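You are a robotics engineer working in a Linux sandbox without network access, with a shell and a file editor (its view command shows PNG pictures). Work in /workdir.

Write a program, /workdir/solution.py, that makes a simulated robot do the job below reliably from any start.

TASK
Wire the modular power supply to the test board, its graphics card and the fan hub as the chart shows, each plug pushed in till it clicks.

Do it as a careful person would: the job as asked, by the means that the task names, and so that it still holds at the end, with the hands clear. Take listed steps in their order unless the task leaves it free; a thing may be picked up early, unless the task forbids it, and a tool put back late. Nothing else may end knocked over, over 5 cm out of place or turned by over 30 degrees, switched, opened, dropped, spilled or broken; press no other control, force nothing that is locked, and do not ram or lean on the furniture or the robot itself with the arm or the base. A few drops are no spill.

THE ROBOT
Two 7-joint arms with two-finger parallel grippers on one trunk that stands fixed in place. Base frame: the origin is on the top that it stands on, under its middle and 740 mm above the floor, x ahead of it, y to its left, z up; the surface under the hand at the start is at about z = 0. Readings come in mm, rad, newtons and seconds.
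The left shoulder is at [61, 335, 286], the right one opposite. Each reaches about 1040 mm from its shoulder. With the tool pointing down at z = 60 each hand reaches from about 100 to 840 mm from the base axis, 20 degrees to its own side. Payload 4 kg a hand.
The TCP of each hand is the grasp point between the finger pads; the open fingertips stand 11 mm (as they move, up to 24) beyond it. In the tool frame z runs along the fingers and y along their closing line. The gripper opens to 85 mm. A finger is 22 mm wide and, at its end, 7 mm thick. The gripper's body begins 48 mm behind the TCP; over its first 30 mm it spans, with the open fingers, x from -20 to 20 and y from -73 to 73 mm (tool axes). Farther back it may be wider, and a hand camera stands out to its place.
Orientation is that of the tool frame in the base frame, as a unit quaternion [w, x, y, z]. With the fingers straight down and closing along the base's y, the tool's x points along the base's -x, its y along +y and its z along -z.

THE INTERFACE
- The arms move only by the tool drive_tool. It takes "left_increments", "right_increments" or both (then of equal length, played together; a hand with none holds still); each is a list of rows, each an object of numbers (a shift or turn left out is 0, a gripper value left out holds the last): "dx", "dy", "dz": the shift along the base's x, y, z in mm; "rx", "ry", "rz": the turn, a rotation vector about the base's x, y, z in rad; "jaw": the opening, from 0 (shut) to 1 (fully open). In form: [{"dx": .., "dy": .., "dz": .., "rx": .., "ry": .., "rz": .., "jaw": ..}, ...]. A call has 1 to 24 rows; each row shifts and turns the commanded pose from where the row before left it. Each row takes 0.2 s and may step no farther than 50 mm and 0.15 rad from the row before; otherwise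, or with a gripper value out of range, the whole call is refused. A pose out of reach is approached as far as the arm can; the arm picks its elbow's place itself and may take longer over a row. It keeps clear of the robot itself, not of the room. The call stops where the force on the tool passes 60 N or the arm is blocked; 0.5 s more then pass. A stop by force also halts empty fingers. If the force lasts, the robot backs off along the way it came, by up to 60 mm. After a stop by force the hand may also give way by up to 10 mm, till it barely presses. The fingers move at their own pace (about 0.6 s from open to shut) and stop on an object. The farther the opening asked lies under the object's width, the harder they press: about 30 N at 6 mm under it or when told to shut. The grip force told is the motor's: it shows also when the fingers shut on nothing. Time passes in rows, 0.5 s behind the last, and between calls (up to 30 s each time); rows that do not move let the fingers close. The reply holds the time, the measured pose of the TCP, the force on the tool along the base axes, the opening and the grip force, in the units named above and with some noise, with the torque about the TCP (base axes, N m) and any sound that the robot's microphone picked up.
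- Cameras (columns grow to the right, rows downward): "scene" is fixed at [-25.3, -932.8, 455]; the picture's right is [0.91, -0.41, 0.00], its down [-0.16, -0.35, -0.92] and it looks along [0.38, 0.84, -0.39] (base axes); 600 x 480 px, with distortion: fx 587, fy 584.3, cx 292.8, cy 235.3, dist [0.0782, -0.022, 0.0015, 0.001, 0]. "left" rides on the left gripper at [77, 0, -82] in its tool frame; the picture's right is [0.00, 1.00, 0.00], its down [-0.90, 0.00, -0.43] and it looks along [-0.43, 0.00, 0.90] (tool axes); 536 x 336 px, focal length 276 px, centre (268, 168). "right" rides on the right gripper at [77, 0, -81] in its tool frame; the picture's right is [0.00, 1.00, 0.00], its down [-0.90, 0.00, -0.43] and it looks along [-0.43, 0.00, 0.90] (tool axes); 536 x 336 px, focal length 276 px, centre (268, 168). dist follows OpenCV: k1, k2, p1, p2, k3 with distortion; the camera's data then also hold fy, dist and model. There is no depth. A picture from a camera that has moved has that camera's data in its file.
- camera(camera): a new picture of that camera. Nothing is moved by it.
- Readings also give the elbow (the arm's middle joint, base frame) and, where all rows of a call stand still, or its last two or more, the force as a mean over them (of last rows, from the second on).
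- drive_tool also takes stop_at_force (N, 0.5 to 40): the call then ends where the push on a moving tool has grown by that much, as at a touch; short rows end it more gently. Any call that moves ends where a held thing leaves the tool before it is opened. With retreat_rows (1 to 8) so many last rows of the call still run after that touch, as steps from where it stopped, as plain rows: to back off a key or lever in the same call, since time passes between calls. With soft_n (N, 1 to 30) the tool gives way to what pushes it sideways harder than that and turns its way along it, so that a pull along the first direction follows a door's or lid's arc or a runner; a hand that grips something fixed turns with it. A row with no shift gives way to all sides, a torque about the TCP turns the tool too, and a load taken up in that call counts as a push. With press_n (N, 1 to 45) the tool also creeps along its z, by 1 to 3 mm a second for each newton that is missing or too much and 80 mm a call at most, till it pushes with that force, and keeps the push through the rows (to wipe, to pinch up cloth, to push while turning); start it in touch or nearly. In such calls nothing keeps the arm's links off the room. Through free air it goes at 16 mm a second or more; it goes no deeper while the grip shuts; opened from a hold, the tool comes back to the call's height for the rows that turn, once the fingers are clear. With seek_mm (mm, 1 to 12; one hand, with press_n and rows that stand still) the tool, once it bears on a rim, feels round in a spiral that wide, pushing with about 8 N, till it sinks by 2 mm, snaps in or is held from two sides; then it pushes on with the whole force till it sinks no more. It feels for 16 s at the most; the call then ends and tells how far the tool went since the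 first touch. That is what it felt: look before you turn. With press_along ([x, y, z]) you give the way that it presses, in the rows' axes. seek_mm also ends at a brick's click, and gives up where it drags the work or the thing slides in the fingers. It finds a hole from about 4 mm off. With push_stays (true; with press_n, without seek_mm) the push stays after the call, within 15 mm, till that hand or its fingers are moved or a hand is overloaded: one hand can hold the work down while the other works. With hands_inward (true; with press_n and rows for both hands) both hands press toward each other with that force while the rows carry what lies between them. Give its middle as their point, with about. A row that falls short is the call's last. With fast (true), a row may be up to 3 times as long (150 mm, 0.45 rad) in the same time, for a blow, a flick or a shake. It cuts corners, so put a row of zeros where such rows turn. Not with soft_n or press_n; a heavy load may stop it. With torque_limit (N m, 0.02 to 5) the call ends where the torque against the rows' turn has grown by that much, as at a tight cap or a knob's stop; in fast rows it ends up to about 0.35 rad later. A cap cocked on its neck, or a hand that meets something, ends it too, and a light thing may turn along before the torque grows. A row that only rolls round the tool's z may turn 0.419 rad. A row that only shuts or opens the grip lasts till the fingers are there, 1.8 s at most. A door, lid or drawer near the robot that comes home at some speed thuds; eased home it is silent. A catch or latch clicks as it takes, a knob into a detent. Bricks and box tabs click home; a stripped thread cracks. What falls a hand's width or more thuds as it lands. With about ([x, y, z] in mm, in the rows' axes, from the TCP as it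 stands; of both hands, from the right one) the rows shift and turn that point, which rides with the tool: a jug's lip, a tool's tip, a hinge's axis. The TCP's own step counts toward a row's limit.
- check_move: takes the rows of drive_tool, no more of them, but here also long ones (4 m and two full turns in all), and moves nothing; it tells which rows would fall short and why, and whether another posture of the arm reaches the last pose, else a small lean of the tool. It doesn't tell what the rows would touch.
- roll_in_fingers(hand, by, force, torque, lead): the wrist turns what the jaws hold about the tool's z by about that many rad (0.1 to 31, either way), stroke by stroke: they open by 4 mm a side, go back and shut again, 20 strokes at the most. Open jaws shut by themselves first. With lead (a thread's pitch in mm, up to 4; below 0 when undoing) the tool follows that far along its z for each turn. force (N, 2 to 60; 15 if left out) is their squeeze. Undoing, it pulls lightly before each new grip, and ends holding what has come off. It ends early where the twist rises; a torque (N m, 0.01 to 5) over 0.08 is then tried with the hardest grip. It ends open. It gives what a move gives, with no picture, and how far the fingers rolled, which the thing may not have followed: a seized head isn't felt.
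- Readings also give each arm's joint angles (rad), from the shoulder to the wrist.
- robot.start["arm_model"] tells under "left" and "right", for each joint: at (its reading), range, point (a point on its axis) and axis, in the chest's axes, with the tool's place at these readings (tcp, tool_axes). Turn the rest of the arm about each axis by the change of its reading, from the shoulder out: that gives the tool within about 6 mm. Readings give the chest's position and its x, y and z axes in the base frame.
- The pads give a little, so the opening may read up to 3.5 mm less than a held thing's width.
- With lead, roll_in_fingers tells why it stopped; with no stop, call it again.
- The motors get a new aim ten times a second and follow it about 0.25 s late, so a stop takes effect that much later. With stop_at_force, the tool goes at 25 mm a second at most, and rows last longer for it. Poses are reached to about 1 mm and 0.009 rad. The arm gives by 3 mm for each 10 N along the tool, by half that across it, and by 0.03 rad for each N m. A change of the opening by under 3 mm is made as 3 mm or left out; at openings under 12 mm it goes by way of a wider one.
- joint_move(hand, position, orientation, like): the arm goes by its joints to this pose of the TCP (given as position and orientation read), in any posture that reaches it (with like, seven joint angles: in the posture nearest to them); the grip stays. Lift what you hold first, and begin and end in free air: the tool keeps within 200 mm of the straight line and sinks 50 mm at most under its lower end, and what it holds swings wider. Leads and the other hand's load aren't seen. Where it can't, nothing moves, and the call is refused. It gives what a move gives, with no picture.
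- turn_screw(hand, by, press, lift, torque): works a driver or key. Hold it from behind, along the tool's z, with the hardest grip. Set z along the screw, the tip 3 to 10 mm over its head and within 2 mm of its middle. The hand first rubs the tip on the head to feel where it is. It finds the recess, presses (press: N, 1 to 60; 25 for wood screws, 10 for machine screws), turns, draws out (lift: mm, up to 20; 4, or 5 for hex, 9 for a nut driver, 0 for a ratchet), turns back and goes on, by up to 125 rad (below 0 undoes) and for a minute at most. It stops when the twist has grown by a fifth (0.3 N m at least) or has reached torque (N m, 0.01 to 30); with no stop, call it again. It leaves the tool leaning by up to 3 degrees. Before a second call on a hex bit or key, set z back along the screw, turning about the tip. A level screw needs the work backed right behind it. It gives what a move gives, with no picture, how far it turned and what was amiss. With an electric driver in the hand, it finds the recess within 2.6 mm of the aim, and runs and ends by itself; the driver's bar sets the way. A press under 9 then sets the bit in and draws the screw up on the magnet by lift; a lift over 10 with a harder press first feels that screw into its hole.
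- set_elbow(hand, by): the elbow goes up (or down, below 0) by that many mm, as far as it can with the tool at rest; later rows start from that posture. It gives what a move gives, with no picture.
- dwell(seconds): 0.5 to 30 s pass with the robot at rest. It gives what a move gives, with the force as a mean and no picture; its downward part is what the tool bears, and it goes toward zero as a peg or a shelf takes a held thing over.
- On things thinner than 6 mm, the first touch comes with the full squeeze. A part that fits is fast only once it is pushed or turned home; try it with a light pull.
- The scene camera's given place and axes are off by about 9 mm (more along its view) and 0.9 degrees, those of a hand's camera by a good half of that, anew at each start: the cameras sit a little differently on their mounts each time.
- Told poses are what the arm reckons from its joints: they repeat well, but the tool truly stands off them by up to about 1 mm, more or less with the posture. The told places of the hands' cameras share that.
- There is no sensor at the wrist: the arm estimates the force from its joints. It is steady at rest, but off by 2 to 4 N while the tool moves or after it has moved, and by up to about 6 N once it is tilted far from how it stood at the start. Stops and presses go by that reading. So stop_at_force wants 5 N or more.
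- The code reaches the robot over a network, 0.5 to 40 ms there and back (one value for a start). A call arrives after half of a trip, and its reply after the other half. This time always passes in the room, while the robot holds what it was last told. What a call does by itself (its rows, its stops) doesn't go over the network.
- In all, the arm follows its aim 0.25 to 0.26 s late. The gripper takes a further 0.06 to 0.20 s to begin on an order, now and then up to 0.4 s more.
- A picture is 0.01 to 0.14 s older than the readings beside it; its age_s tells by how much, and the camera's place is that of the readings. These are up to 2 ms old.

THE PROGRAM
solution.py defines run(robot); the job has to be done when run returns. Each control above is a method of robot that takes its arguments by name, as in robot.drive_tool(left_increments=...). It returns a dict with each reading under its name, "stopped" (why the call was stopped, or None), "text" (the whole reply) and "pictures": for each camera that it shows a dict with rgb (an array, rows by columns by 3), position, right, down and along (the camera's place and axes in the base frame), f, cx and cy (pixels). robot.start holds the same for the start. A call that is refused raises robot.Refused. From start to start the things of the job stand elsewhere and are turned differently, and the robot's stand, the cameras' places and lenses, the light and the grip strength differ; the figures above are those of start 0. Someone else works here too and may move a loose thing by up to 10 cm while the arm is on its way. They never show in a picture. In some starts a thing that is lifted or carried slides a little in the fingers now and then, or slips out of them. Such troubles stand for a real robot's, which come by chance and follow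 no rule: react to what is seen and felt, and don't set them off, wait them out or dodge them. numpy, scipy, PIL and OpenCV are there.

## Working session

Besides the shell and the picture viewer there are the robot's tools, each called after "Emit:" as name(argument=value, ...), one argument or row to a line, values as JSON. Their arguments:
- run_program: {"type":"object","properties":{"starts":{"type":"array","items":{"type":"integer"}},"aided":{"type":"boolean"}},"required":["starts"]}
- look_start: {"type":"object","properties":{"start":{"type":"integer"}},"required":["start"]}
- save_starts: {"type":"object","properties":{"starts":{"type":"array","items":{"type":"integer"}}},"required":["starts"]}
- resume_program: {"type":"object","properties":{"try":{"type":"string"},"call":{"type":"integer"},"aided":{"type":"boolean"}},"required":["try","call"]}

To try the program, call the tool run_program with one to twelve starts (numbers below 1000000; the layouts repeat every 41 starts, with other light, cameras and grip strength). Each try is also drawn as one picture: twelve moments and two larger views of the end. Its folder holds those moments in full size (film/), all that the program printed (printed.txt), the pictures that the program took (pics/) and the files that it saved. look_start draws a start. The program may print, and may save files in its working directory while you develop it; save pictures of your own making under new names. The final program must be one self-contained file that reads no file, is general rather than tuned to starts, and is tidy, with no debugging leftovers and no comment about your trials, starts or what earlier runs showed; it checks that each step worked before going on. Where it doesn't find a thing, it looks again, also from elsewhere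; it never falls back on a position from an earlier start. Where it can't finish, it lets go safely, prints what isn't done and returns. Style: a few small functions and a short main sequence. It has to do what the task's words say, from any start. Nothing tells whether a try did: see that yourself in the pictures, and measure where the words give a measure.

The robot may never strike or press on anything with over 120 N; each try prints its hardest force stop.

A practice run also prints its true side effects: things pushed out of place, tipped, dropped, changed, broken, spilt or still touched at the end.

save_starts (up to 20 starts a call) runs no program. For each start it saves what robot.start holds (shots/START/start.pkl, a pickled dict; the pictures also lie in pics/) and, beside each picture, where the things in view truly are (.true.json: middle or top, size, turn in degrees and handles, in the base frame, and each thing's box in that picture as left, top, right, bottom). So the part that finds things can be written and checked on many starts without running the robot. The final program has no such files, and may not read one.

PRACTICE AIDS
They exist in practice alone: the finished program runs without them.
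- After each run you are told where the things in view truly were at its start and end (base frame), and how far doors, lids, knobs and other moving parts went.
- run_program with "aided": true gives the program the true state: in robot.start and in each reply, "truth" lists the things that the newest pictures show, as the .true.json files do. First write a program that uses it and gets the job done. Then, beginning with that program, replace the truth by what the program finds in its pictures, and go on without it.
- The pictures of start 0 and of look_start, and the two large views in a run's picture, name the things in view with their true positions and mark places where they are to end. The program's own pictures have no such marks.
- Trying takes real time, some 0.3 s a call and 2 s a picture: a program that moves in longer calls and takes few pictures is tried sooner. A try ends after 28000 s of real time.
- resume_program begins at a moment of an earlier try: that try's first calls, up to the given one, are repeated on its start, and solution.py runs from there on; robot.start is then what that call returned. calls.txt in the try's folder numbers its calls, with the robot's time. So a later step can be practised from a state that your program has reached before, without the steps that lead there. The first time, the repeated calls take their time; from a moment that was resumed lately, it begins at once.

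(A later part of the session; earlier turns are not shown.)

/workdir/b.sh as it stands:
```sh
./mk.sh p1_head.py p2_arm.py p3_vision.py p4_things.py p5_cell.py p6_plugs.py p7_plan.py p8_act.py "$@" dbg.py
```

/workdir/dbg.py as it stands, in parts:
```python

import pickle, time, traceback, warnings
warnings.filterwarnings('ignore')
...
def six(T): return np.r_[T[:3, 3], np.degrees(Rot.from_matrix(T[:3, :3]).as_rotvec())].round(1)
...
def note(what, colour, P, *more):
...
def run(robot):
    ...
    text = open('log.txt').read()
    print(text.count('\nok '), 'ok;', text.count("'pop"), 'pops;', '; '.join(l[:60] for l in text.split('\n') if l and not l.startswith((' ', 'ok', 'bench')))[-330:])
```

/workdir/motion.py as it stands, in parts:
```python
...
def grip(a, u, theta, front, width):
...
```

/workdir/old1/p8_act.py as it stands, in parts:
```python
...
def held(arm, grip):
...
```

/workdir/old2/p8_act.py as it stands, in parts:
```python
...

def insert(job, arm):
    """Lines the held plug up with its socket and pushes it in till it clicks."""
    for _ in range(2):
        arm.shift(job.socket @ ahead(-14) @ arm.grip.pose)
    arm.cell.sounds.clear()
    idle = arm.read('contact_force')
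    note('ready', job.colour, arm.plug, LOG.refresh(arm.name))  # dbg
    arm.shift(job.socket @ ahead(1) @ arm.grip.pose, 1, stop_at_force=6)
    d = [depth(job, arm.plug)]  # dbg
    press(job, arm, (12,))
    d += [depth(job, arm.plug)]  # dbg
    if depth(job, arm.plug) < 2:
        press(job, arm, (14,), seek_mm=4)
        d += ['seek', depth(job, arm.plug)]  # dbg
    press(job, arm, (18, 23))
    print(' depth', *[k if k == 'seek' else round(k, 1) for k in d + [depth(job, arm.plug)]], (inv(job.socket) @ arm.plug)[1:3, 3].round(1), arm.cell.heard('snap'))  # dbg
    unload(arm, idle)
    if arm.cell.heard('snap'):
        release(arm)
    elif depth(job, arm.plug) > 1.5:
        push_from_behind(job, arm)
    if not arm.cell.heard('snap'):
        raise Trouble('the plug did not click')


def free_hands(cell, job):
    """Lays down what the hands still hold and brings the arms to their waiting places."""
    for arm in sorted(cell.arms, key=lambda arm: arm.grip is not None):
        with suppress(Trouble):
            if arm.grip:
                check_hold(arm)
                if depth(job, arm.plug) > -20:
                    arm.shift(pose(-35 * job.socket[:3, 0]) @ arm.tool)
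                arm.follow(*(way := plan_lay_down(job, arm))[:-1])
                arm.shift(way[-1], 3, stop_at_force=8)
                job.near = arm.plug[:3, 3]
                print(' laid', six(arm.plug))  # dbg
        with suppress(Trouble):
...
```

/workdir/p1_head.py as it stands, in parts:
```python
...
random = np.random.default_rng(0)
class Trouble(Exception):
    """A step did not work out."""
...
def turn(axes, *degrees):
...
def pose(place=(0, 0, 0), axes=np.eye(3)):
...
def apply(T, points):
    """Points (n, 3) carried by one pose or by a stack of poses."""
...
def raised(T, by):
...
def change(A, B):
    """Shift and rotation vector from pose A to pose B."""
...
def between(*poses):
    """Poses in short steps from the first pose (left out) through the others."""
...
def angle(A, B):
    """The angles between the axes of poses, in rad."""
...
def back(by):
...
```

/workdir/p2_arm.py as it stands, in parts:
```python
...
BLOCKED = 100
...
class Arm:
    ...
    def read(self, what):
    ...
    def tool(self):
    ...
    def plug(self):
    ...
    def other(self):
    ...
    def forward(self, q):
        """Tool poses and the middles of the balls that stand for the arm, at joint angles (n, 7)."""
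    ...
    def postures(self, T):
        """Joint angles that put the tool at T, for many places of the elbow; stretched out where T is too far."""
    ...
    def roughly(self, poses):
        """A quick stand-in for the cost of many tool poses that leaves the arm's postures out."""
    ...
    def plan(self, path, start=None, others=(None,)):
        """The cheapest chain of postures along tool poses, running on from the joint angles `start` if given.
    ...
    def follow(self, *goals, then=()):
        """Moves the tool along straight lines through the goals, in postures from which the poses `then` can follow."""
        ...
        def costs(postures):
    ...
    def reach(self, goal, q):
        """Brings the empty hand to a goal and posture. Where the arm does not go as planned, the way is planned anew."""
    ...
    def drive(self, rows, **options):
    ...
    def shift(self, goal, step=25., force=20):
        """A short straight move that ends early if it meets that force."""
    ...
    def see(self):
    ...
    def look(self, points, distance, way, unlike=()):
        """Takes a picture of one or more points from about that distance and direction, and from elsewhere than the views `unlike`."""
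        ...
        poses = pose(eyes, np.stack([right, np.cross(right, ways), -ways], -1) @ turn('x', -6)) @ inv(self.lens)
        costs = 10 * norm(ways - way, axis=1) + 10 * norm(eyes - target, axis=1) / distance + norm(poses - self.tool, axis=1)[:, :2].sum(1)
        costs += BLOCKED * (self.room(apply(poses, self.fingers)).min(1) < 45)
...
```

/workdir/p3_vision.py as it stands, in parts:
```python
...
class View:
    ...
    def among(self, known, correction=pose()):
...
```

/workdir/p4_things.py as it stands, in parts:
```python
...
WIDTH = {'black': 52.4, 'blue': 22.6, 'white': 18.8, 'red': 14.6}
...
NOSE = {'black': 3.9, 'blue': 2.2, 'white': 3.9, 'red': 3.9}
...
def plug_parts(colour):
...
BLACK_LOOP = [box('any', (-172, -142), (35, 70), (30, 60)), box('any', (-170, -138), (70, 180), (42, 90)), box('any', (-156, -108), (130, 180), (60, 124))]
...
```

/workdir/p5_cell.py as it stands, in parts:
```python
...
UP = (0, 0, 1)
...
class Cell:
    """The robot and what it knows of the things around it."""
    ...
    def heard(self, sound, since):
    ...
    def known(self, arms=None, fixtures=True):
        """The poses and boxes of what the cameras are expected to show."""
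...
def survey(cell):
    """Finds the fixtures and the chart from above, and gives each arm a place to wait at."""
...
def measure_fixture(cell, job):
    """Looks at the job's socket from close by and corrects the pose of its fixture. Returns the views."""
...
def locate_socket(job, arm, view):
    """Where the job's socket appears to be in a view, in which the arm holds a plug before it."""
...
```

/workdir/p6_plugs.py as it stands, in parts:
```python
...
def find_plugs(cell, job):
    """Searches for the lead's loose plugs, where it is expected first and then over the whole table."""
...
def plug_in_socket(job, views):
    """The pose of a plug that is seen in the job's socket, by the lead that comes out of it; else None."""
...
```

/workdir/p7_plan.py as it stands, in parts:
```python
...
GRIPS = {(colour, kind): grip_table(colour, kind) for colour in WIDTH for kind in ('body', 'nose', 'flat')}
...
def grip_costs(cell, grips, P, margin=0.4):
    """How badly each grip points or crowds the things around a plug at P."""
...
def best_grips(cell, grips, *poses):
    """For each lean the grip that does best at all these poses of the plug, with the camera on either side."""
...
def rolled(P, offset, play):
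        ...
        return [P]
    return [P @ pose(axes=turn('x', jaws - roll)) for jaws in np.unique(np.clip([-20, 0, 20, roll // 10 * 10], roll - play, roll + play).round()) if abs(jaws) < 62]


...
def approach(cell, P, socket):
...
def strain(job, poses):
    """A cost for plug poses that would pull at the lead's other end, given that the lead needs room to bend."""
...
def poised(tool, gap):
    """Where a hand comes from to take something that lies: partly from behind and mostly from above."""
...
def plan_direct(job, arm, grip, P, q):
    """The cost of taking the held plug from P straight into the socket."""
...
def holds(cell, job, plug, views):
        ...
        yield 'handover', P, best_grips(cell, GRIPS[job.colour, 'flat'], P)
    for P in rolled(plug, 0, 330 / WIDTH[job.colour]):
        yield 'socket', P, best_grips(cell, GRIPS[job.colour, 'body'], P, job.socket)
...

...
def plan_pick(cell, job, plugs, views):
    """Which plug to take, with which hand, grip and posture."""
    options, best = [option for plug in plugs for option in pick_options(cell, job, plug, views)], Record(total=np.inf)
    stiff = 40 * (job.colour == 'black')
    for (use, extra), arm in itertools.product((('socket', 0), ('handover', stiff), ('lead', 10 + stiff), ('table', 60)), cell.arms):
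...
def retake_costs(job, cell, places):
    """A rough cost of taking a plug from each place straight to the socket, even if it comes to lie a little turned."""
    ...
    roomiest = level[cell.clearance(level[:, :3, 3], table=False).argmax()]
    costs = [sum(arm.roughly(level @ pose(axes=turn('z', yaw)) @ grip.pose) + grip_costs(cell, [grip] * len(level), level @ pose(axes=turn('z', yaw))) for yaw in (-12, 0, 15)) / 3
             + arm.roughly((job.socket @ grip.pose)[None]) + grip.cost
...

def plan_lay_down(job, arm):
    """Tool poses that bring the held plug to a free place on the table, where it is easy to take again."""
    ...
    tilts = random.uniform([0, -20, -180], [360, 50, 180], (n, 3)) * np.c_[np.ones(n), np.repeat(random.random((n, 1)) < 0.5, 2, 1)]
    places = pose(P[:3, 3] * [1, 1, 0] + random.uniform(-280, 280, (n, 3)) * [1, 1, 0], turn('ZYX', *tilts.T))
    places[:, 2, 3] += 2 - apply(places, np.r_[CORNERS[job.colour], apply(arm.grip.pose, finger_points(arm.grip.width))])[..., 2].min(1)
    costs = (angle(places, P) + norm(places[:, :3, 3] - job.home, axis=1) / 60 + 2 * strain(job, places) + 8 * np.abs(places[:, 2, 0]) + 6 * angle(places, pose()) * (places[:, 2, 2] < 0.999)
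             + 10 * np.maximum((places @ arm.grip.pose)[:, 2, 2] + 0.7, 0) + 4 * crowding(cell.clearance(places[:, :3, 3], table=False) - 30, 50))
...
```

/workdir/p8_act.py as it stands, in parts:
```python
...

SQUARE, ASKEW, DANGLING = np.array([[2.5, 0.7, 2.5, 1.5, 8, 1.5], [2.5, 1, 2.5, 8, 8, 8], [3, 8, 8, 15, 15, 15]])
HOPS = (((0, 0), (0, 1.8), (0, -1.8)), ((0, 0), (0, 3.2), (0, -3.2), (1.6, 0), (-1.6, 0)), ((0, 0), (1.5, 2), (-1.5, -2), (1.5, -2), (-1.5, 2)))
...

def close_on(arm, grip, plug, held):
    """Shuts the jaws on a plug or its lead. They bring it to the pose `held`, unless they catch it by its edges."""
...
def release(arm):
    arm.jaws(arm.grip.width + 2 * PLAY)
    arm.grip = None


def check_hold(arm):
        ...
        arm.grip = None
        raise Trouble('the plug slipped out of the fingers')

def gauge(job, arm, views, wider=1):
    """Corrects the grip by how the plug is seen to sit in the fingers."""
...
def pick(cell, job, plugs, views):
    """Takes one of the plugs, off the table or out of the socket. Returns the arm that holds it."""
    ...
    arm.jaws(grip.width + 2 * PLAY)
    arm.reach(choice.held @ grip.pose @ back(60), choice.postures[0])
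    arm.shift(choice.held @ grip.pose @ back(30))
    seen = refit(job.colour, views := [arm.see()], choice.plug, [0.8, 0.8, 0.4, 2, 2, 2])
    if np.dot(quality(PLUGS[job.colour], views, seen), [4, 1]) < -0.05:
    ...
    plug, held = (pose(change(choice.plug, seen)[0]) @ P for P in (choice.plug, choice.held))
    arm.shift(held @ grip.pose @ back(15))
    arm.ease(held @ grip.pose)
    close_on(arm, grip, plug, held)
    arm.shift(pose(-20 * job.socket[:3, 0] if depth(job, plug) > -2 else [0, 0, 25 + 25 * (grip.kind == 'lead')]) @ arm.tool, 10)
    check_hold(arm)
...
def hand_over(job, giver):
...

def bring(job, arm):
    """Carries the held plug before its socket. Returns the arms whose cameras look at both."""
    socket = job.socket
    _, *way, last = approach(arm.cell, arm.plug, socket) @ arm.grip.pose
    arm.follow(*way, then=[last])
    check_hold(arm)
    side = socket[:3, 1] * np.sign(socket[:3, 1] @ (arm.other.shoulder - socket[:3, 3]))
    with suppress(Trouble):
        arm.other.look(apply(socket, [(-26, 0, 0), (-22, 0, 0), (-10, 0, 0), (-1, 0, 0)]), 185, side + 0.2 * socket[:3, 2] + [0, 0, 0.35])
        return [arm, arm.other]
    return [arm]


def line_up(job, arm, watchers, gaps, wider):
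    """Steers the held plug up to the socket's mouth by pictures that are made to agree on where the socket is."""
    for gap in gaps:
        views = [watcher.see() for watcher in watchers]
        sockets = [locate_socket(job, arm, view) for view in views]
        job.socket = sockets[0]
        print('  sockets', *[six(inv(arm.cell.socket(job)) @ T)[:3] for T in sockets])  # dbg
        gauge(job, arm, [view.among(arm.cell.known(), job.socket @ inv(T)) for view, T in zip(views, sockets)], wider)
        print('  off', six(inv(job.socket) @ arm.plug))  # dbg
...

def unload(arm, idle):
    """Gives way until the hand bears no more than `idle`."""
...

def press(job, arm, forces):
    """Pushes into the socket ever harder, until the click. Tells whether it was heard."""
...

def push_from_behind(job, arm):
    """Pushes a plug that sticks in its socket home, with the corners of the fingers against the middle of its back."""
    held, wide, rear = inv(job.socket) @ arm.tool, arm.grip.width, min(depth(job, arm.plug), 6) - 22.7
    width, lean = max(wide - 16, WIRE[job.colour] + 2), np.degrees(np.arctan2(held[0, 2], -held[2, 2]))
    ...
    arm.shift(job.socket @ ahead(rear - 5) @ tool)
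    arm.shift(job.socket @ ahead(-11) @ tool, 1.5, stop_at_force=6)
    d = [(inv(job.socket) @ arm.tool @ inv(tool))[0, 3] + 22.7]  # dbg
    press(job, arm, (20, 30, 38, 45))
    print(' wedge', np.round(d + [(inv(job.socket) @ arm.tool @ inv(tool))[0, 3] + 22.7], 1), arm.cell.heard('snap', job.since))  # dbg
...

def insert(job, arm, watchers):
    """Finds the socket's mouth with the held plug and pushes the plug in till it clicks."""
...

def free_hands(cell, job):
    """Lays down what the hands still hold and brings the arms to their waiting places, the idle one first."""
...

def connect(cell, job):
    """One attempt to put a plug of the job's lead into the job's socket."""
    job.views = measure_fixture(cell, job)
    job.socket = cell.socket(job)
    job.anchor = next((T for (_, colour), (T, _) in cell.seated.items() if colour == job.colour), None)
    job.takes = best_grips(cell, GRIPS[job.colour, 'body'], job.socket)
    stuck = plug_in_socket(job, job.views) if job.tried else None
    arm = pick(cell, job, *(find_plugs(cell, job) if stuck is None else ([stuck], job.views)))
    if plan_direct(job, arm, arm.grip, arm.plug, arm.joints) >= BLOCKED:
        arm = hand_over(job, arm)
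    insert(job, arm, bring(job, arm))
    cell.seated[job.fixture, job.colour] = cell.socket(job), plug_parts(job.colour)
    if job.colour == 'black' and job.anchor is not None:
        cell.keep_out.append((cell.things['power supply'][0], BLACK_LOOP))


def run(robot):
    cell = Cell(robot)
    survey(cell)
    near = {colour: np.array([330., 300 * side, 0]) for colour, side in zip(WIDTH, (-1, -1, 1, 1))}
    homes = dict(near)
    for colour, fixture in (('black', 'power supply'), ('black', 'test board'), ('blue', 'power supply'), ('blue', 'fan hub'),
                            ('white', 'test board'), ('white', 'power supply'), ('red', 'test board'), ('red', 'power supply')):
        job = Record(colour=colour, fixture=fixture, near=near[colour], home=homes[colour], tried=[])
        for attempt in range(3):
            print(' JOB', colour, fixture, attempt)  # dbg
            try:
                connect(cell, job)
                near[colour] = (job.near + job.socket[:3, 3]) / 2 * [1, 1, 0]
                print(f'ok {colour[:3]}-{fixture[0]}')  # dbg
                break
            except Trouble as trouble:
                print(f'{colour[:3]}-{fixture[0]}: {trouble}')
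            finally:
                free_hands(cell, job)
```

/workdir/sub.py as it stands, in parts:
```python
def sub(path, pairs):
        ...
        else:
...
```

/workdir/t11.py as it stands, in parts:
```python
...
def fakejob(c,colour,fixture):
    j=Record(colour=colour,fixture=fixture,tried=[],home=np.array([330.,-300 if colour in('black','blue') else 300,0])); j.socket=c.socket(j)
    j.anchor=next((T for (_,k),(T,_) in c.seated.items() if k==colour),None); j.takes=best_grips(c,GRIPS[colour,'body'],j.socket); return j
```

```bash
cd /workdir && cat > e3.py <<'E'
from sub import sub
sub('p7_plan.py',[
("6 * angle(places, pose()) * (places[:, 2, 2] < 0.999)","10 * norm(places[:, 2, :3] - UP, axis=1)"),
(" + 8 * np.abs(places[:, 2, 0]) + 10 * norm"," + 10 * norm"),
("330 / WIDTH[job.colour]","75 * NOSE[job.colour] / WIDTH[job.colour]"),
("np.unique(np.clip([-20, 0, 20, roll // 10 * 10], roll - play, roll + play).round())","3 * np.unique(np.round(np.clip([-18, 0, 18, roll * (abs(roll) > 18)], roll - play, roll + play) / 3))"),
])
sub('p8_act.py',[
(("HOPS = ","def close_on"),'''HOPS = [(0, 0), (0, 1.8), (0, -1.8), (0, 3.6), (0, -3.6)] + [(y, z) for z in (0, 1.8, -1.8) for y in (2, -2)] + [(0, 5.4), (0, -5.4)]


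def depth(job, P):
    """How far a plug's nose reaches past the socket's rim."""
    return (inv(job.socket) @ P)[0, 3] + 9.5


def at_socket(job, P):
    return norm(change(P, job.socket)[0]) < 22 and angle(P, job.socket) < 0.7


'''),
("""        arm.grip = None
        raise Trouble('the plug slipped""","""        raise Trouble('the plug slipped"""),
("""    arm.reach(choice.held @ grip.pose @ back(60), choice.postures[0])
    arm.shift(choice.held @ grip.pose @ back(30))
""","""    arm.reach(poised(choice.held @ grip.pose, 60), choice.postures[0])
    arm.shift(poised(choice.held @ grip.pose, 25))
"""),
("arm.shift(held @ grip.pose @ back(15))","arm.shift(poised(held @ grip.pose, 15))"),
("if depth(job, plug) > -2 else","if at_socket(job, plug) else"),
(("def bring(","def unload"),'''def bring(job, arm):
    """Carries the held plug before its socket."""
    _, *way, last = approach(arm.cell, arm.plug, job.socket) @ arm.grip.pose
    arm.follow(*way, then=[last])


def line_up(job, arm, helped):
    """Measures how the held plug stands to the socket; if `helped`, also from the side with the other hand's camera."""
    socket, views = job.socket, [arm.see()]
    side = socket[:3, 1] * np.sign(socket[:3, 1] @ (arm.other.shoulder - socket[:3, 3]))
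    if helped:
        with suppress(Trouble):
            views.append(arm.other.look(apply(socket, [(-38, 0, 0), (-26, 0, 0), (-10, 0, 0), (-1, 0, 0)]), 185, side + 0.2 * socket[:3, 2] + [0, 0, 0.35]))
    sockets = [locate_socket(job, arm, view) for view in views]
    job.socket = sockets[0]
    print('  sockets', *[six(inv(arm.cell.socket(job)) @ T)[:3] for T in sockets])  # dbg
    gauge(job, arm, [view.among(arm.cell.known(), job.socket @ inv(T)) for view, T in zip(views, sockets)], 1 + helped / 2)
    note('ready', job.colour, arm.plug)  # dbg


'''),
(("def press(","def push_from_behind"),'''def clicked(job, arm):
    return arm.cell.heard('snap', job.since) > 0


def press(job, arm, forces, **options):
    """Pushes towards the socket with one force after the other, until the click. Tells whether it was heard."""
    for force in forces:
        if not clicked(job, arm):
            arm.drive([{}] * 7, press_n=force, press_along=job.socket[:3, 0].tolist(), **options)
    return clicked(job, arm)


def aim(job, arm, deep, y=0, z=0):
    """The tool's pose that puts the plug's nose so deep into the socket, at an offset across it."""
    return job.socket @ pose([deep - 9.5, y, z]) @ arm.grip.pose


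def back_off(job, arm, deep):
    arm.shift(pose((deep - depth(job, arm.plug)) * job.socket[:3, 0]) @ arm.tool)


def enter(job, arm):
    """Feels for the socket's rim, and then for its mouth at small offsets. Tells whether the plug's nose went in."""
    arm.shift(aim(job, arm, -9, 4.5))
    arm.shift(aim(job, arm, 8, 4.5), 1.5, 6)
    press(job, arm, [12])
    rim = depth(job, arm.plug)
    print(' rim', round(rim, 1))  # dbg
    for y, z in HOPS * int(abs(rim) < 8):
        check_hold(arm)
        if clicked(job, arm):
            break
        back_off(job, arm, rim - 6)
        for _ in range(2):
            arm.shift(aim(job, arm, rim - 2.5, y, z))
        press(job, arm, [12])
        print(' hop', y, z, round(depth(job, arm.plug) - rim, 1), (inv(job.socket) @ arm.plug)[1:3, 3].round(1))  # dbg
        if 1.5 < depth(job, arm.plug) - rim < 7.5:
            return True
    return clicked(job, arm)


def is_caught(job, arm):
    """Whether the plug's nose sticks in the socket, so that the hand cannot follow a nudge to either side."""
    places = []
    for nudge_by in (4, -8, 4):
        arm.drive([dict(zip(('dx', 'dy', 'dz'), (nudge_by / 3 * job.socket[:3, 1]).tolist()))] * 3)
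        places.append(arm.tool[:3, 3] @ job.socket[:3, 1])
    print(' caught', round(np.ptp(places), 1))  # dbg
    return np.ptp(places) < 4.2


'''),
("min(depth(job, arm.plug), 6) - 22.7","np.clip(depth(job, arm.plug), 3, 6) - 22.7"),
("tool, 1.5, stop_at_force=6)","tool, 1.5, 6)"),
("press(job, arm, (20, 30, 38, 45))","press(job, arm, (20, 27, 33, 39, 45, 45), soft_n=3)"),
(("def insert(","def free_hands"),'''def insert(job, arm):
    """Finds the socket's mouth with the held plug and pushes the plug in till it clicks."""
    job.since = len(arm.cell.sounds)
    for helped in (False, True, True):
        line_up(job, arm, helped)
        idle = arm.force
        if enter(job, arm):
            press(job, arm, (20, 27, 27, 33), soft_n=3)
            print(' depth', round(depth(job, arm.plug), 1), clicked(job, arm))  # dbg
            unload(arm, idle)
            if clicked(job, arm) or is_caught(job, arm):
                break
        back_off(job, arm, -20)
        arm.shift(aim(job, arm, -20))
    else:
        raise Trouble('the plug did not find the socket')
    if clicked(job, arm):
        release(arm)
    else:
        push_from_behind(job, arm)
    if not clicked(job, arm):
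        raise Trouble('the plug did not click')


def lay_down(job, arm):
    job.near = arm.plug[:3, 3]
    check_hold(arm)
    if at_socket(job, arm.plug):
        back_off(job, arm, -20)
    *way, last = plan_lay_down(job, arm)
    arm.follow(*way)
    job.near = arm.plug[:3, 3]
    print(' laid', six(last @ inv(arm.grip.pose)))  # dbg
    arm.shift(last, 3, 8)


'''),
(("def connect",None),'''def connect(cell, job):
    """One attempt to put a plug of the job's lead into the job's socket."""
    job.views = measure_fixture(cell, job)
    job.socket = cell.socket(job)
    job.anchor = next((T for (_, colour), (T, _) in cell.seated.items() if colour == job.colour), None)
    job.takes = best_grips(cell, GRIPS[job.colour, 'body'], job.socket)
    stuck = plug_in_socket(job, job.views) if job.since else None
    arm = pick(cell, job, *(find_plugs(cell, job) if stuck is None else ([stuck], job.views)))
    if plan_direct(job, arm, arm.grip, arm.plug, arm.joints) >= BLOCKED:
        arm = hand_over(job, arm)
    bring(job, arm)
    insert(job, arm)
    cell.seated[job.fixture, job.colour] = cell.socket(job), plug_parts(job.colour)
    if job.colour == 'black' and job.anchor is not None:
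        cell.keep_out.append((cell.things['power supply'][0], BLACK_LOOP))
    print(f'ok {job.colour[:3]}-{job.fixture[0]}')  # dbg


def find_popped(cell, jobs, count):
    """After plugs were heard coming out, looks into the jobs' sockets in turn till they are found."""
    for job in jobs:
        if count and (seat := cell.seated.pop((job.fixture, job.colour), None)):
            with suppress(Trouble):
                P = plug_in_socket(job, measure_fixture(cell, job))
                if P is None or depth(job, P) < 6:
                    print(f'the {job.colour} plug came out of the {job.fixture}')
                    count, job.near = count - 1, job.socket[:3, 3]
                    continue
            cell.seated[job.fixture, job.colour] = seat


def attempt(cell, job, jobs):
    since, job.attempts = len(cell.sounds), job.attempts + 1
    print(' JOB', job.colour, job.fixture, job.attempts - 1)  # dbg
    try:
        connect(cell, job)
    except Trouble as trouble:
        print(f'{job.colour} plug, {job.fixture}: {trouble}')
    free_hands(cell, job)
    find_popped(cell, sorted(jobs, key=lambda other: (other.colour != job.colour, other is not job, other.fixture != job.fixture)), cell.heard('pop', since))


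def run(robot):
    cell, jobs = Cell(robot), []
    for colour, fixture in WIRING:
        home = np.array([330., 300 if colour in ('white', 'red') else -300, 0])
        jobs.append(Record(colour=colour, fixture=fixture, home=home, near=home, tried=[], attempts=0, vain_searches=0, since=0))
    undone = lambda: [job for job in jobs if (job.fixture, job.colour) not in cell.seated]
    try:
        survey(cell)
        while job := next((job for job in undone() if job.attempts < ATTEMPTS), None):
            attempt(cell, job, jobs)
    except Trouble as trouble:
        print(trouble)
    for job in undone():
        print(f'Not done: the {job.colour} plug is not in the {job.fixture}.')
'''),
("SQUARE, ASKEW, DANGLING =","""WIRING = (('black', 'power supply'), ('black', 'test board'), ('blue', 'power supply'), ('blue', 'fan hub'),
          ('white', 'test board'), ('white', 'power supply'), ('red', 'test board'), ('red', 'power supply'))
ATTEMPTS = 4
SQUARE, ASKEW, DANGLING ="""),
])
sub('p8_act.py',[("""    stuck = plug_in_socket(job, job.views) if job.since else None
""","""    stuck = plug_in_socket(job, job.views) if job.since else None
    if job.anchor is not None and job.attempts == 1:
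        job.near = (job.home + job.anchor[:3, 3]) / 2 * [1, 1, 0]
""")])
sub('dbg.py',[("""'; '.join(l[:60] for l in text.split('\\n') if l and not l.startswith((' ', 'ok', 'bench')))[-330:])""",
"""'; '.join(re.sub(r'^(...)\\w* plug, (.).*?: (the )?', r'\\1-\\2:', l)[:36] for l in text.split('\\n') if l and not l.startswith((' ', 'ok', 'bench', 'Not')))[-300:])"""),("import pickle, time","import re, pickle, time")])
sub('t11.py',[("tried=[],","tried=[],attempts=1,vain_searches=0,since=0,")])
E
python3 e3.py && ./b.sh && python3 -m pyflakes solution.py 2>&1 | head; cat > t36.py <<'E'
# replay lay-down planning for the black plug
from t31 import *
for run,n in (('019_start3',48),('019_start9',48)):
  for s in ((3,25) if run[-1]=='3' else (9,37)):
    c,th=world(s); B=c.things['power supply'][0]; j0=fakejob(c,'black','power supply'); c.seated['power supply','black']=j0.socket,plug_parts('black')
    j=fakejob(c,'black','test board'); j.views=[]; lib.clutter=clutter=lambda v,p: np.zeros(p.shape[:-2]); lib.trace=lambda *a: np.zeros((1,3))
    P=B@pose([-140,-88,5.3],turn('z',-18)); t=time.time()
    with contextlib.redirect_stdout(io.StringIO()): o=plan_pick(c,j,[P],[])
    print(s,'pick',o.use,o.arm.name,o.grip.lean,round(o.total),f'{time.time()-t:.0f}s')
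    if o.use=='table':
        a=o.arm; e,ch=a.plan([raised(o.held@o.grip.pose,25)],o.postures[1]); q=ch[0]; T=a.forward(q)[0][0]
        c.last[a.name+'_joint angles']=q; c.last[a.name+'_position']=T[:3,3]; c.last[a.name+'_orientation']=np.roll(Rot.from_matrix(T[:3,:3]).as_quat(),1); a.grip=o.grip
        t=time.time(); way=plan_lay_down(j,a); L=way[-1]@inv(a.grip.pose); print('  lay',six(inv(B)@L).round(),strain(j,L[None]),f'{time.time()-t:.0f}s')
        c,_=world(s); c.seated['power supply','black']=j0.socket,plug_parts('black')
        for d in (-10,0,15):
            P=pose([*L[:2,3],5.3],turn('z',np.degrees(np.arctan2(L[1,0],L[0,0]))+d))
            with contextlib.redirect_stdout(io.StringIO()): o=plan_pick(c,j,[P],[])
            print('   ',d,o.use,o.arm.name,o.grip.lean,round(o.total))
E
python3 t36.py
```

```text
python3.13: No module named pyflakes
3 pick socket left 60 69 4s
25 pick table left -10 110 3s
  lay [-154.  -20.    7.   -0.   -0.  -36.] [0.] 7s
    -10 table left -10 95
    0 table left -10 95
    15 table left -10 94
9 pick socket left 60 71 3s
37 pick socket left 60 56 4s
```

```bash
cd /workdir && cat > t37.py <<'E'
from t33 import *
s=int(sys.argv[1]); c,th=world(s); B=c.things['power supply'][0]; j0=fakejob(c,'black','power supply'); c.seated['power supply','black']=j0.socket,plug_parts('black')
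j=fakejob(c,'black','test board')
for xy in ((-154,-20),(-150,-90),(-140,-150),(-140,-180),(-140,-210),(-110,-180)):
    Ps=np.array([B@pose([*xy,7],turn('z',h)) for h in (-36,-60,-70,-80,-90,-100)])
    out=[]
    for P in Ps:
        P=raised(P,-1.7); best=(999,)
        for g in best_grips(c,GRIPS['black','body'],P,j.socket):
            for a in c.arms:
                tool=P@g.pose
                if a.roughly(tool[None])[0]<BLOCKED:
                    e,ch=a.plan([poised(tool,60),tool]+between(*approach(c,P,j.socket)@g.pose),None,[a.other.rest]); best=min(best,(round(e),a.name[0]+str(g.lean)))
        out.append(best)
    print(xy,retake_costs(j,c,Ps).round(),strain(j,Ps).round(),out)
E
python3 t37.py 25 | tr -d "'"
```

```text
(-154, -20) [74. 73. 73. 73. 73. 73.] [0. 0. 0. 0. 0. 0.] [(156, l50), (530, l40), (533, l40), (525, l40), (159, l50), (999,)]
(-150, -90) [74. 73. 73. 73. 73. 73.] [0. 0. 0. 0. 0. 0.] [(999,), (999,), (142, l50), (136, l50), (10, l60), (999,)]
(-140, -150) [74. 73. 73. 67. 73. 73.] [2. 0. 0. 0. 0. 0.] [(999,), (999,), (133, l60), (12, l60), (11, l60), (140, l50)]
(-140, -180) [74. 73. 73. 73. 73. 73.] [125.   2.   2.   1.   2.   2.] [(999,), (999,), (145, l60), (11, l60), (9, l60), (137, l50)]
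(-140, -210) [74. 73. 73. 73. 71. 73.] [270. 128.   6.   5.   5. 110.] [(999,), (999,), (999,), (12, l60), (8, l60), (137, l50)]
(-110, -180) [74. 73. 73. 73. 73. 73.] [6. 3. 2. 2. 3. 4.] [(999,), (25, l70), (14, l60), (13, l60), (140, l50), (531, l40)]
```

```bash
cd /workdir && cat > e4.py <<'E'
from sub import sub
sub('p7_plan.py',[
(("    costs = [sum(arm.roughly(level","def plan_lay_down"),'''    costs = [np.full(len(level), 70)]
    for grip in best_grips(cell, GRIPS[job.colour, 'body'], roomiest, job.socket)[:8]:
        turned = [level @ pose(axes=turn('z', yaw)) for yaw in (0, -8, 12)]
        fingers = [grip_costs(cell, [grip] * len(P), P) for P in turned]
        for arm in cell.arms:
            exact, *others = [arm.roughly(P @ grip.pose) + cost for P, cost in zip(turned, fingers)]
            costs.append(exact + np.minimum(others, 30).sum(0) / 3 + arm.roughly((job.socket @ grip.pose)[None]) + grip.cost / 2)
    return np.min(costs, 0) + 2 * angle(level, job.socket)


'''),
("stiff = 40 * (job.colour == 'black')","stiff = 15 * (job.colour == 'black')"),
])
E
python3 e4.py; python3 t37.py 25 | tr -d "'" | cut -c1-50; python3 t36.py; cat > x2.py <<'E'
WIRING = WIRING[:2]
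E
./b.sh x2.py; python3 -c "
import ast,builtins,sys
src=open('solution.py').read(); t=ast.parse(src)
names={n.id for n in ast.walk(t) if isinstance(n,ast.Name) and isinstance(n.ctx,ast.Store)}|{n.name for n in ast.walk(t) if isinstance(n,(ast.FunctionDef,ast.ClassDef,ast.ExceptHandler))}|{a.arg for n in ast.walk(t) if isinstance(n,ast.arguments) for a in n.args+n.kwonlyargs+[x for x in (n.vararg,n.kwarg) if x]}|{(a.asname or a.name) for n in ast.walk(t) if isinstance(n,(ast.Import,ast.ImportFrom)) for a in n.names}|set(dir(builtins))
print({n.id for n in ast.walk(t) if isinstance(n,ast.Name)}-names)"
```

```text
(-154, -20) [52. 73. 73. 73. 73. 73.] [0. 0. 0. 0.
(-150, -90) [74. 73. 73. 73. 39. 73.] [0. 0. 0. 0.
(-140, -150) [74. 73. 33. 26. 34. 73.] [2. 0. 0. 0
(-140, -180) [74. 73. 36. 27. 22. 73.] [125.   2. 
(-140, -210) [74. 73. 73. 27. 20. 73.] [270. 128. 
(-110, -180) [74. 33. 31. 34. 73. 73.] [6. 3. 2. 2
3 pick socket left 60 69 3s
25 pick table left -10 110 3s
  lay [-355.  123.    7.    0.   -0.  152.] [0.43] 4s
    -10 socket left 60 64
    0 socket left 60 57
    15 socket left 60 59
9 pick socket left 60 71 3s
37 pick socket left 60 56 4s
set()
```

```bash
cd /workdir && cat > e5.py <<'E'
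from sub import sub
sub('p7_plan.py',[
("""    places = pose(P[:3, 3] * [1, 1, 0] + random.uniform(-280, 280, (n, 3)) * [1, 1, 0], turn('ZYX', *tilts.T))
""","""    places = pose(random.uniform(np.clip(P[:3, 3] - 280, [130, -540, 0], [600, 540, 0]), np.clip(P[:3, 3] + 280, [130, -540, 0], [600, 540, 0]), (n, 3)), turn('ZYX', *tilts.T))
""")])
E
python3 e5.py; python3 t36.py | head -6; ./b.sh x2.py; cat > chk.py <<'E'
import ast,builtins,sys
src=open('solution.py').read(); t=ast.parse(src)
names={n.id for n in ast.walk(t) if isinstance(n,ast.Name) and isinstance(n.ctx,ast.Store)}|{n.name for n in ast.walk(t) if isinstance(n,(ast.FunctionDef,ast.ClassDef,ast.ExceptHandler))}|{a.arg for n in ast.walk(t) if isinstance(n,ast.arguments) for a in n.args+n.kwonlyargs+[x for x in (n.vararg,n.kwarg) if x]}|{(a.asname or a.name) for n in ast.walk(t) if isinstance(n,(ast.Import,ast.ImportFrom)) for a in n.names}|set(dir(builtins))
print('undefined:',{n.id for n in ast.walk(t) if isinstance(n,ast.Name)}-names)
E
cat > lg2.sh <<'E'
#!/bin/bash
grep -E '^ (pick|depth|laid|JOB|handover|hop|wedge|rim|caught)|^  (ready|in sock)|^[a-zA-Z]|'"'pop" runs/$1/log.txt | sed -E 's/^  ready [a-z]+ \[[^]]*\] \[[^]]*\] +\| truth-est/  rdy/; s/ z \[.*//; s/^ +(#[0-9]+).*pop.*/ POP\1/; s/ +/ /g; s/pick ([a-z]+) ([a-z])[a-z]+ ([a-z]+ -?[0-9]+) -?[0-9]+ \[.*\]/\1 \2 \3/; s/(handover [0-9]+) .*/\1/; s/ hop [-0-9.]+ [-0-9.]+ ([-0-9.]+) \[.*/~\1/; s/ yaw / y/; s/ tilt / t/; s/\.0 t/ t/; s/^(...)[a-z]* plug, (.)[a-z ]*: (the )?/XX \1-\2 /; s/ in socket\? ([-0-9.]+) \[ *([-0-9.]+).*/ in?\1,\2/; s/laid \[ *([-0-9]+)[.0-9]* ([-0-9]+).*/laid \1 \2/; s/True/T/; s/False/F/; s/depth /d/' | awk '/^ JOB/{printf "\n"; next} /^~/{printf "%s", $0; next} {printf " |%s", substr($0,1,60)}' | sed 's/| /|/g; s/\[ /[/g'; echo
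E
```

```text
3 pick socket left 60 69 4s
25 pick table left -10 110 3s
  lay [-162.   56.    7.    0.   -0.    4.] [0.] 4s
    -10 socket left 60 47
    0 socket left 60 57
    15 table left -10 83
```

Emit:
run_program(
  starts=[3,25,12,10,0],
  aided=true,
)

```text
start 3: the program ran to its end; ended at 348 s after 185 calls; force stops 0; side effects: none; picture: runs/023_start3/film.png
truly, at the start (base frame, mm): twenty-four-pin power lead middle [353.0, -325.0, 6.0]; black twenty-four-pin plug middle [426.0, -252.0, 7.0], turned -70.0 degrees; black twenty-four-pin plug middle [456.0, -333.0, 7.0], turned -70.0 degrees; eight-pin power lead middle [250.0, 298.0, 4.0]; white eight-pin plug middle [363.0, 329.0, 7.0], turned -88.0 degrees; white eight-pin plug middle [365.0, 277.0, 7.0], turned -88.0 degrees; six-pin power lead middle [210.0, 410.0, 4.0]; red six-pin plug middle [312.0, 450.0, 7.0], turned -82.0 degrees; red six-pin plug middle [319.0, 400.0, 7.0], turned -82.0 degrees; four-pin power lead middle [190.0, -412.0, 3.0]; blue four-pin plug middle [265.0, -353.0, 7.0], turned -68.0 degrees; blue four-pin plug middle [285.0, -403.0, 7.0], turned -68.0 degrees; wiring chart middle [572.0, 221.0, 133.0], turned -88.0 degrees
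truly, at the end (base frame, mm): twenty-four-pin power lead middle [310.0, 22.0, 74.0]; black twenty-four-pin plug middle [368.0, -57.0, 33.0], turned -90.0 degrees; black twenty-four-pin plug middle [347.0, 44.0, 42.0], turned -180.0 degrees; eight-pin power lead middle [250.0, 298.0, 4.0]; white eight-pin plug middle [363.0, 329.0, 7.0], turned -88.0 degrees; white eight-pin plug middle [365.0, 277.0, 7.0], turned -88.0 degrees; six-pin power lead middle [210.0, 410.0, 4.0]; red six-pin plug middle [312.0, 450.0, 7.0], turned -82.0 degrees; red six-pin plug middle [319.0, 400.0, 7.0], turned -82.0 degrees; four-pin power lead middle [190.0, -412.0, 3.0]; blue four-pin plug middle [265.0, -353.0, 7.0], turned -68.0 degrees; blue four-pin plug middle [285.0, -403.0, 7.0], turned -68.0 degrees
2 ok; 0 pops;

start 25: the program ran to its end; ended at 723 s after 383 calls; force stops 0; side effects: none; picture: runs/023_start25/film.png
truly, at the start (base frame, mm): twenty-four-pin power lead middle [190.0, -407.0, 6.0]; black twenty-four-pin plug middle [252.0, -324.0, 7.0], turned -61.0 degrees; black twenty-four-pin plug middle [293.0, -400.0, 7.0], turned -61.0 degrees; eight-pin power lead middle [87.0, 176.0, 4.0]; white eight-pin plug middle [203.0, 162.0, 7.0], turned -110.0 degrees; six-pin power lead middle [201.0, 285.0, 4.0]; red six-pin plug middle [309.0, 303.0, 7.0], turned -93.0 degrees; red six-pin plug middle [306.0, 253.0, 7.0], turned -93.0 degrees; four-pin power lead middle [334.0, -470.0, 3.0]; blue four-pin plug middle [428.0, -497.0, 7.0], turned -127.0 degrees; blue four-pin plug middle [395.0, -540.0, 7.0], turned -127.0 degrees; wiring chart middle [456.0, 100.0, 133.0], turned -91.0 degrees
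truly, at the end (base frame, mm): twenty-four-pin power lead middle [220.0, -127.0, 77.0]; black twenty-four-pin plug middle [268.0, -207.0, 33.0], turned -91.0 degrees; black twenty-four-pin plug middle [247.0, -107.0, 42.0], turned -180.0 degrees; eight-pin power lead middle [87.0, 176.0, 4.0]; white eight-pin plug middle [203.0, 162.0, 7.0], turned -110.0 degrees; six-pin power lead middle [201.0, 285.0, 4.0]; red six-pin plug middle [309.0, 303.0, 7.0], turned -93.0 degrees; red six-pin plug middle [306.0, 253.0, 7.0], turned -93.0 degrees; four-pin power lead middle [334.0, -470.0, 3.0]; blue four-pin plug middle [428.0, -497.0, 7.0], turned -127.0 degrees; blue four-pin plug middle [395.0, -540.0, 7.0], turned -127.0 degrees
2 ok; 0 pops; bla-p:jaws missed the plug; bla-t:plug must be taken anew; bla-t:something is in the way of the

start 12: the program ran to its end; ended at 1045 s after 549 calls; force stops 0; side effects: none; picture: runs/023_start12/film.png
truly, at the start (base frame, mm): twenty-four-pin power lead middle [209.0, -324.0, 8.0]; black twenty-four-pin plug middle [302.0, -273.0, 7.0], turned -89.0 degrees; black twenty-four-pin plug middle [304.0, -359.0, 7.0], turned -89.0 degrees; eight-pin power lead middle [218.0, 149.0, 4.0]; white eight-pin plug middle [333.0, 168.0, 7.0], turned -94.0 degrees; white eight-pin plug middle [330.0, 116.0, 7.0], turned -94.0 degrees; six-pin power lead middle [120.0, 231.0, 4.0]; red six-pin plug middle [228.0, 252.0, 7.0], turned -92.0 degrees; red six-pin plug middle [226.0, 202.0, 7.0], turned -92.0 degrees; four-pin power lead middle [359.0, -431.0, 3.0]; blue four-pin plug middle [455.0, -441.0, 7.0], turned -117.0 degrees; blue four-pin plug middle [431.0, -490.0, 7.0], turned -117.0 degrees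; wiring chart middle [521.0, 175.0, 133.0], turned -87.0 degrees
truly, at the end (base frame, mm): twenty-four-pin power lead middle [225.0, -284.0, 41.0]; black twenty-four-pin plug middle [318.0, -207.0, 30.0], turned -90.0 degrees; black twenty-four-pin plug middle [304.0, -342.0, 28.0], turned 174.0 degrees; eight-pin power lead middle [218.0, 149.0, 4.0]; white eight-pin plug middle [333.0, 168.0, 7.0], turned -94.0 degrees; white eight-pin plug middle [330.0, 116.0, 7.0], turned -94.0 degrees; six-pin power lead middle [120.0, 231.0, 4.0]; red six-pin plug middle [228.0, 252.0, 7.0], turned -92.0 degrees; red six-pin plug middle [226.0, 202.0, 7.0], turned -92.0 degrees; four-pin power lead middle [359.0, -431.0, 3.0]; blue four-pin plug middle [455.0, -441.0, 7.0], turned -117.0 degrees; blue four-pin plug middle [431.0, -490.0, 7.0], turned -117.0 degrees
1 ok; 0 pops; bla-t:plug must be taken anew; bla-t:plug slipped out of the finger; bla-t:no loose black plug was found; bla-t:no hand can get at the black p

start 10: the program ran to its end; ended at 791 s after 439 calls; force stops 0; side effects: none; picture: runs/023_start10/film.png
truly, at the start (base frame, mm): twenty-four-pin power lead middle [310.0, -333.0, 6.0]; black twenty-four-pin plug middle [379.0, -256.0, 7.0], turned -66.0 degrees; black twenty-four-pin plug middle [414.0, -334.0, 7.0], turned -66.0 degrees; eight-pin power lead middle [243.0, 220.0, 4.0]; white eight-pin plug middle [350.0, 267.0, 7.0], turned -79.0 degrees; white eight-pin plug middle [360.0, 216.0, 7.0], turned -79.0 degrees; six-pin power lead middle [218.0, 382.0, 4.0]; red six-pin plug middle [327.0, 375.0, 7.0], turned -107.0 degrees; red six-pin plug middle [313.0, 327.0, 7.0], turned -107.0 degrees;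 four-pin power lead middle [268.0, -455.0, 3.0]; blue four-pin plug middle [363.0, -448.0, 7.0], turned -102.0 degrees; blue four-pin plug middle [352.0, -501.0, 7.0], turned -102.0 degrees; wiring chart middle [605.0, 217.0, 133.0], turned -88.0 degrees
truly, at the end (base frame, mm): twenty-four-pin power lead middle [355.0, -29.0, 73.0]; black twenty-four-pin plug middle [418.0, -107.0, 32.0], turned -91.0 degrees; black twenty-four-pin plug middle [397.0, -6.0, 42.0], turned -180.0 degrees; eight-pin power lead middle [243.0, 220.0, 4.0]; white eight-pin plug middle [350.0, 267.0, 7.0], turned -79.0 degrees; white eight-pin plug middle [360.0, 216.0, 7.0], turned -79.0 degrees; six-pin power lead middle [218.0, 382.0, 4.0]; red six-pin plug middle [327.0, 375.0, 7.0], turned -107.0 degrees; red six-pin plug middle [313.0, 327.0, 7.0], turned -107.0 degrees; four-pin power lead middle [268.0, -455.0, 3.0]; blue four-pin plug middle [363.0, -448.0, 7.0], turned -102.0 degrees; blue four-pin plug middle [352.0, -501.0, 7.0], turned -102.0 degrees
2 ok; 0 pops; bla-t:plug did not click; bla-t:no loose black plug was found

start 0: the program ran to its end; ended at 556 s after 292 calls; force stops 0; side effects: none; picture: runs/023_start0/film.png
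truly, at the start (base frame, mm): twenty-four-pin power lead middle [413.0, -442.0, 11.0]; black twenty-four-pin plug middle [463.0, -350.0, 7.0], turned -53.0 degrees; black twenty-four-pin plug middle [513.0, -420.0, 8.0], turned -52.0 degrees; eight-pin power lead middle [257.0, 162.0, 4.0]; white eight-pin plug middle [369.0, 196.0, 7.0], turned -86.0 degrees; six-pin power lead middle [278.0, 279.0, 4.0]; red six-pin plug middle [377.0, 329.0, 7.0], turned -77.0 degrees; red six-pin plug middle [388.0, 280.0, 7.0], turned -77.0 degrees; four-pin power lead middle [347.0, -484.0, 3.0]; blue four-pin plug middle [432.0, -442.0, 7.0], turned -80.0 degrees; blue four-pin plug middle [442.0, -495.0, 7.0], turned -80.0 degrees; wiring chart middle [555.0, 152.0, 133.0], turned -88.0 degrees
truly, at the end (base frame, mm): twenty-four-pin power lead middle [305.0, -84.0, 77.0]; black twenty-four-pin plug middle [368.0, -157.0, 33.0], turned -91.0 degrees; black twenty-four-pin plug middle [347.0, -57.0, 42.0], turned 180.0 degrees; eight-pin power lead middle [257.0, 162.0, 4.0]; white eight-pin plug middle [369.0, 196.0, 7.0], turned -86.0 degrees; six-pin power lead middle [278.0, 279.0, 4.0]; red six-pin plug middle [377.0, 329.0, 7.0], turned -77.0 degrees; red six-pin plug middle [388.0, 280.0, 7.0], turned -77.0 degrees; four-pin power lead middle [347.0, -484.0, 3.0]; blue four-pin plug middle [432.0, -442.0, 7.0], turned -80.0 degrees; blue four-pin plug middle [442.0, -495.0, 7.0], turned -80.0 degrees
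2 ok; 0 pops; bla-t:no free way for the left arm; bla-t:left arm did not get there: No
```

```bash
cd /workdir; for s in 3 25 12 10 0; do echo == $s; ./lg2.sh 023_start$s; done
```

```text
== 3
 |bench [465.2 -92.6 0. 0. 0. 1.4] [0.25 0.49]
 |socket l body 0 40 |rdy [-0.1 -0.2 -0.8] y0 t92 |rim -1.0~4.5 |d8.1 T |ok bla-p
 |handover r nose -10 86 |handover 28 |rdy [0.1 -0.1 -0.2] y-89 t1 |rim 0.4~8.3 |d8.6 T |ok bla-t
== 25
 |bench [362.5 -243. 0. 0. 0. 0.5] [0.42 0.44]
 |socket l body 0 39 |XX bla-p jaws missed the plug
 |socket l body -10 48 |rdy [0.6 0. 0.2] y0 t90 |rim -0.6~1.1~0.3~0.4~0.4~0.6~3.5 |d9.4 T |ok bla-p
 |table l body -10 102 |XX bla-t plug must be taken anew |laid 176 -181
 |handover r nose -50 87 |XX bla-t something is in the way of the right hand
 |handover r nose -40 87 |handover 44 |rdy [-0.4 -0.2 -0.2] y270 t2 |rim -0.0~2.8 |d9.1 T |ok bla-t
== 12
 |bench [416.9 -245.5 0. 0. 0. -0.5] [0.3 0.48]
 |socket l body 0 24 |rdy [0.5 -1.2 -0.4] y0 t92 |rim -0.6~0.5~0.4~0.3~0.3~0.7~0.9~0.9~3.5 |d11.6 T |ok bla-p
 |table r body -10 100 |XX bla-t plug must be taken anew |laid 235 -397
 |socket l body 60 84 |rdy [0.3 0. -0.3] y264 t1 |rim 1.0~1.2~3.7 |d20.5 F |caught 8.2 |XX bla-t plug slipped out of the fingers
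 |in?-0.66,-1.5 |XX bla-t no loose black plug was found
 |in?-0.5,0. |XX bla-t no hand can get at the black plug |Not done: the black plug is not in the test board.
== 10
 |bench [511. -143.9 -0. 0. 0. 0.2] [0.44 0.44]
 |socket r body 0 32 |rdy [0.2 -0.2 0.5] y1 t94 |rim 0.5~2.5 |d11.9 T |ok bla-p
 |socket l body 60 58 |rdy [-0.3 0.4 -0.7] y-90 t3 |rim -0.1~3.3 |d14.9 F |caught 0.0 |wedge [2.9 24. ] 0 |XX bla-t plug did not click
 |in?-0.43,0.5 |XX bla-t no loose black plug was found
 |in?-0.52,-0. |handover r flat -160 95 |handover 40 |rdy [-1. 0. 1.2] y-89 t0 |rim -0.6~2.6 |d8.1 T |ok bla-t
== 0
 |bench [463.2 -191.6 0. 0. 0. 1.3] [0.25 0.56]
 |socket r body 0 42 |rdy [0. 0.7 -0.2] y1 t90 |rim 5.3~0.1~-0.0~-0.0~3.7 |d14.4 T |ok bla-p
 |socket l body 60 59 |XX bla-t no free way for the left arm
 |socket l body 70 66 |XX bla-t left arm did not get there: None
 |socket l body 60 77 |rdy [0.4 0.1 -0. ] y-90 t0 |rim 0.1~2.7 |d8.9 F |caught 0.3 |wedge [3.5 20.2] 1 |ok bla-t
```

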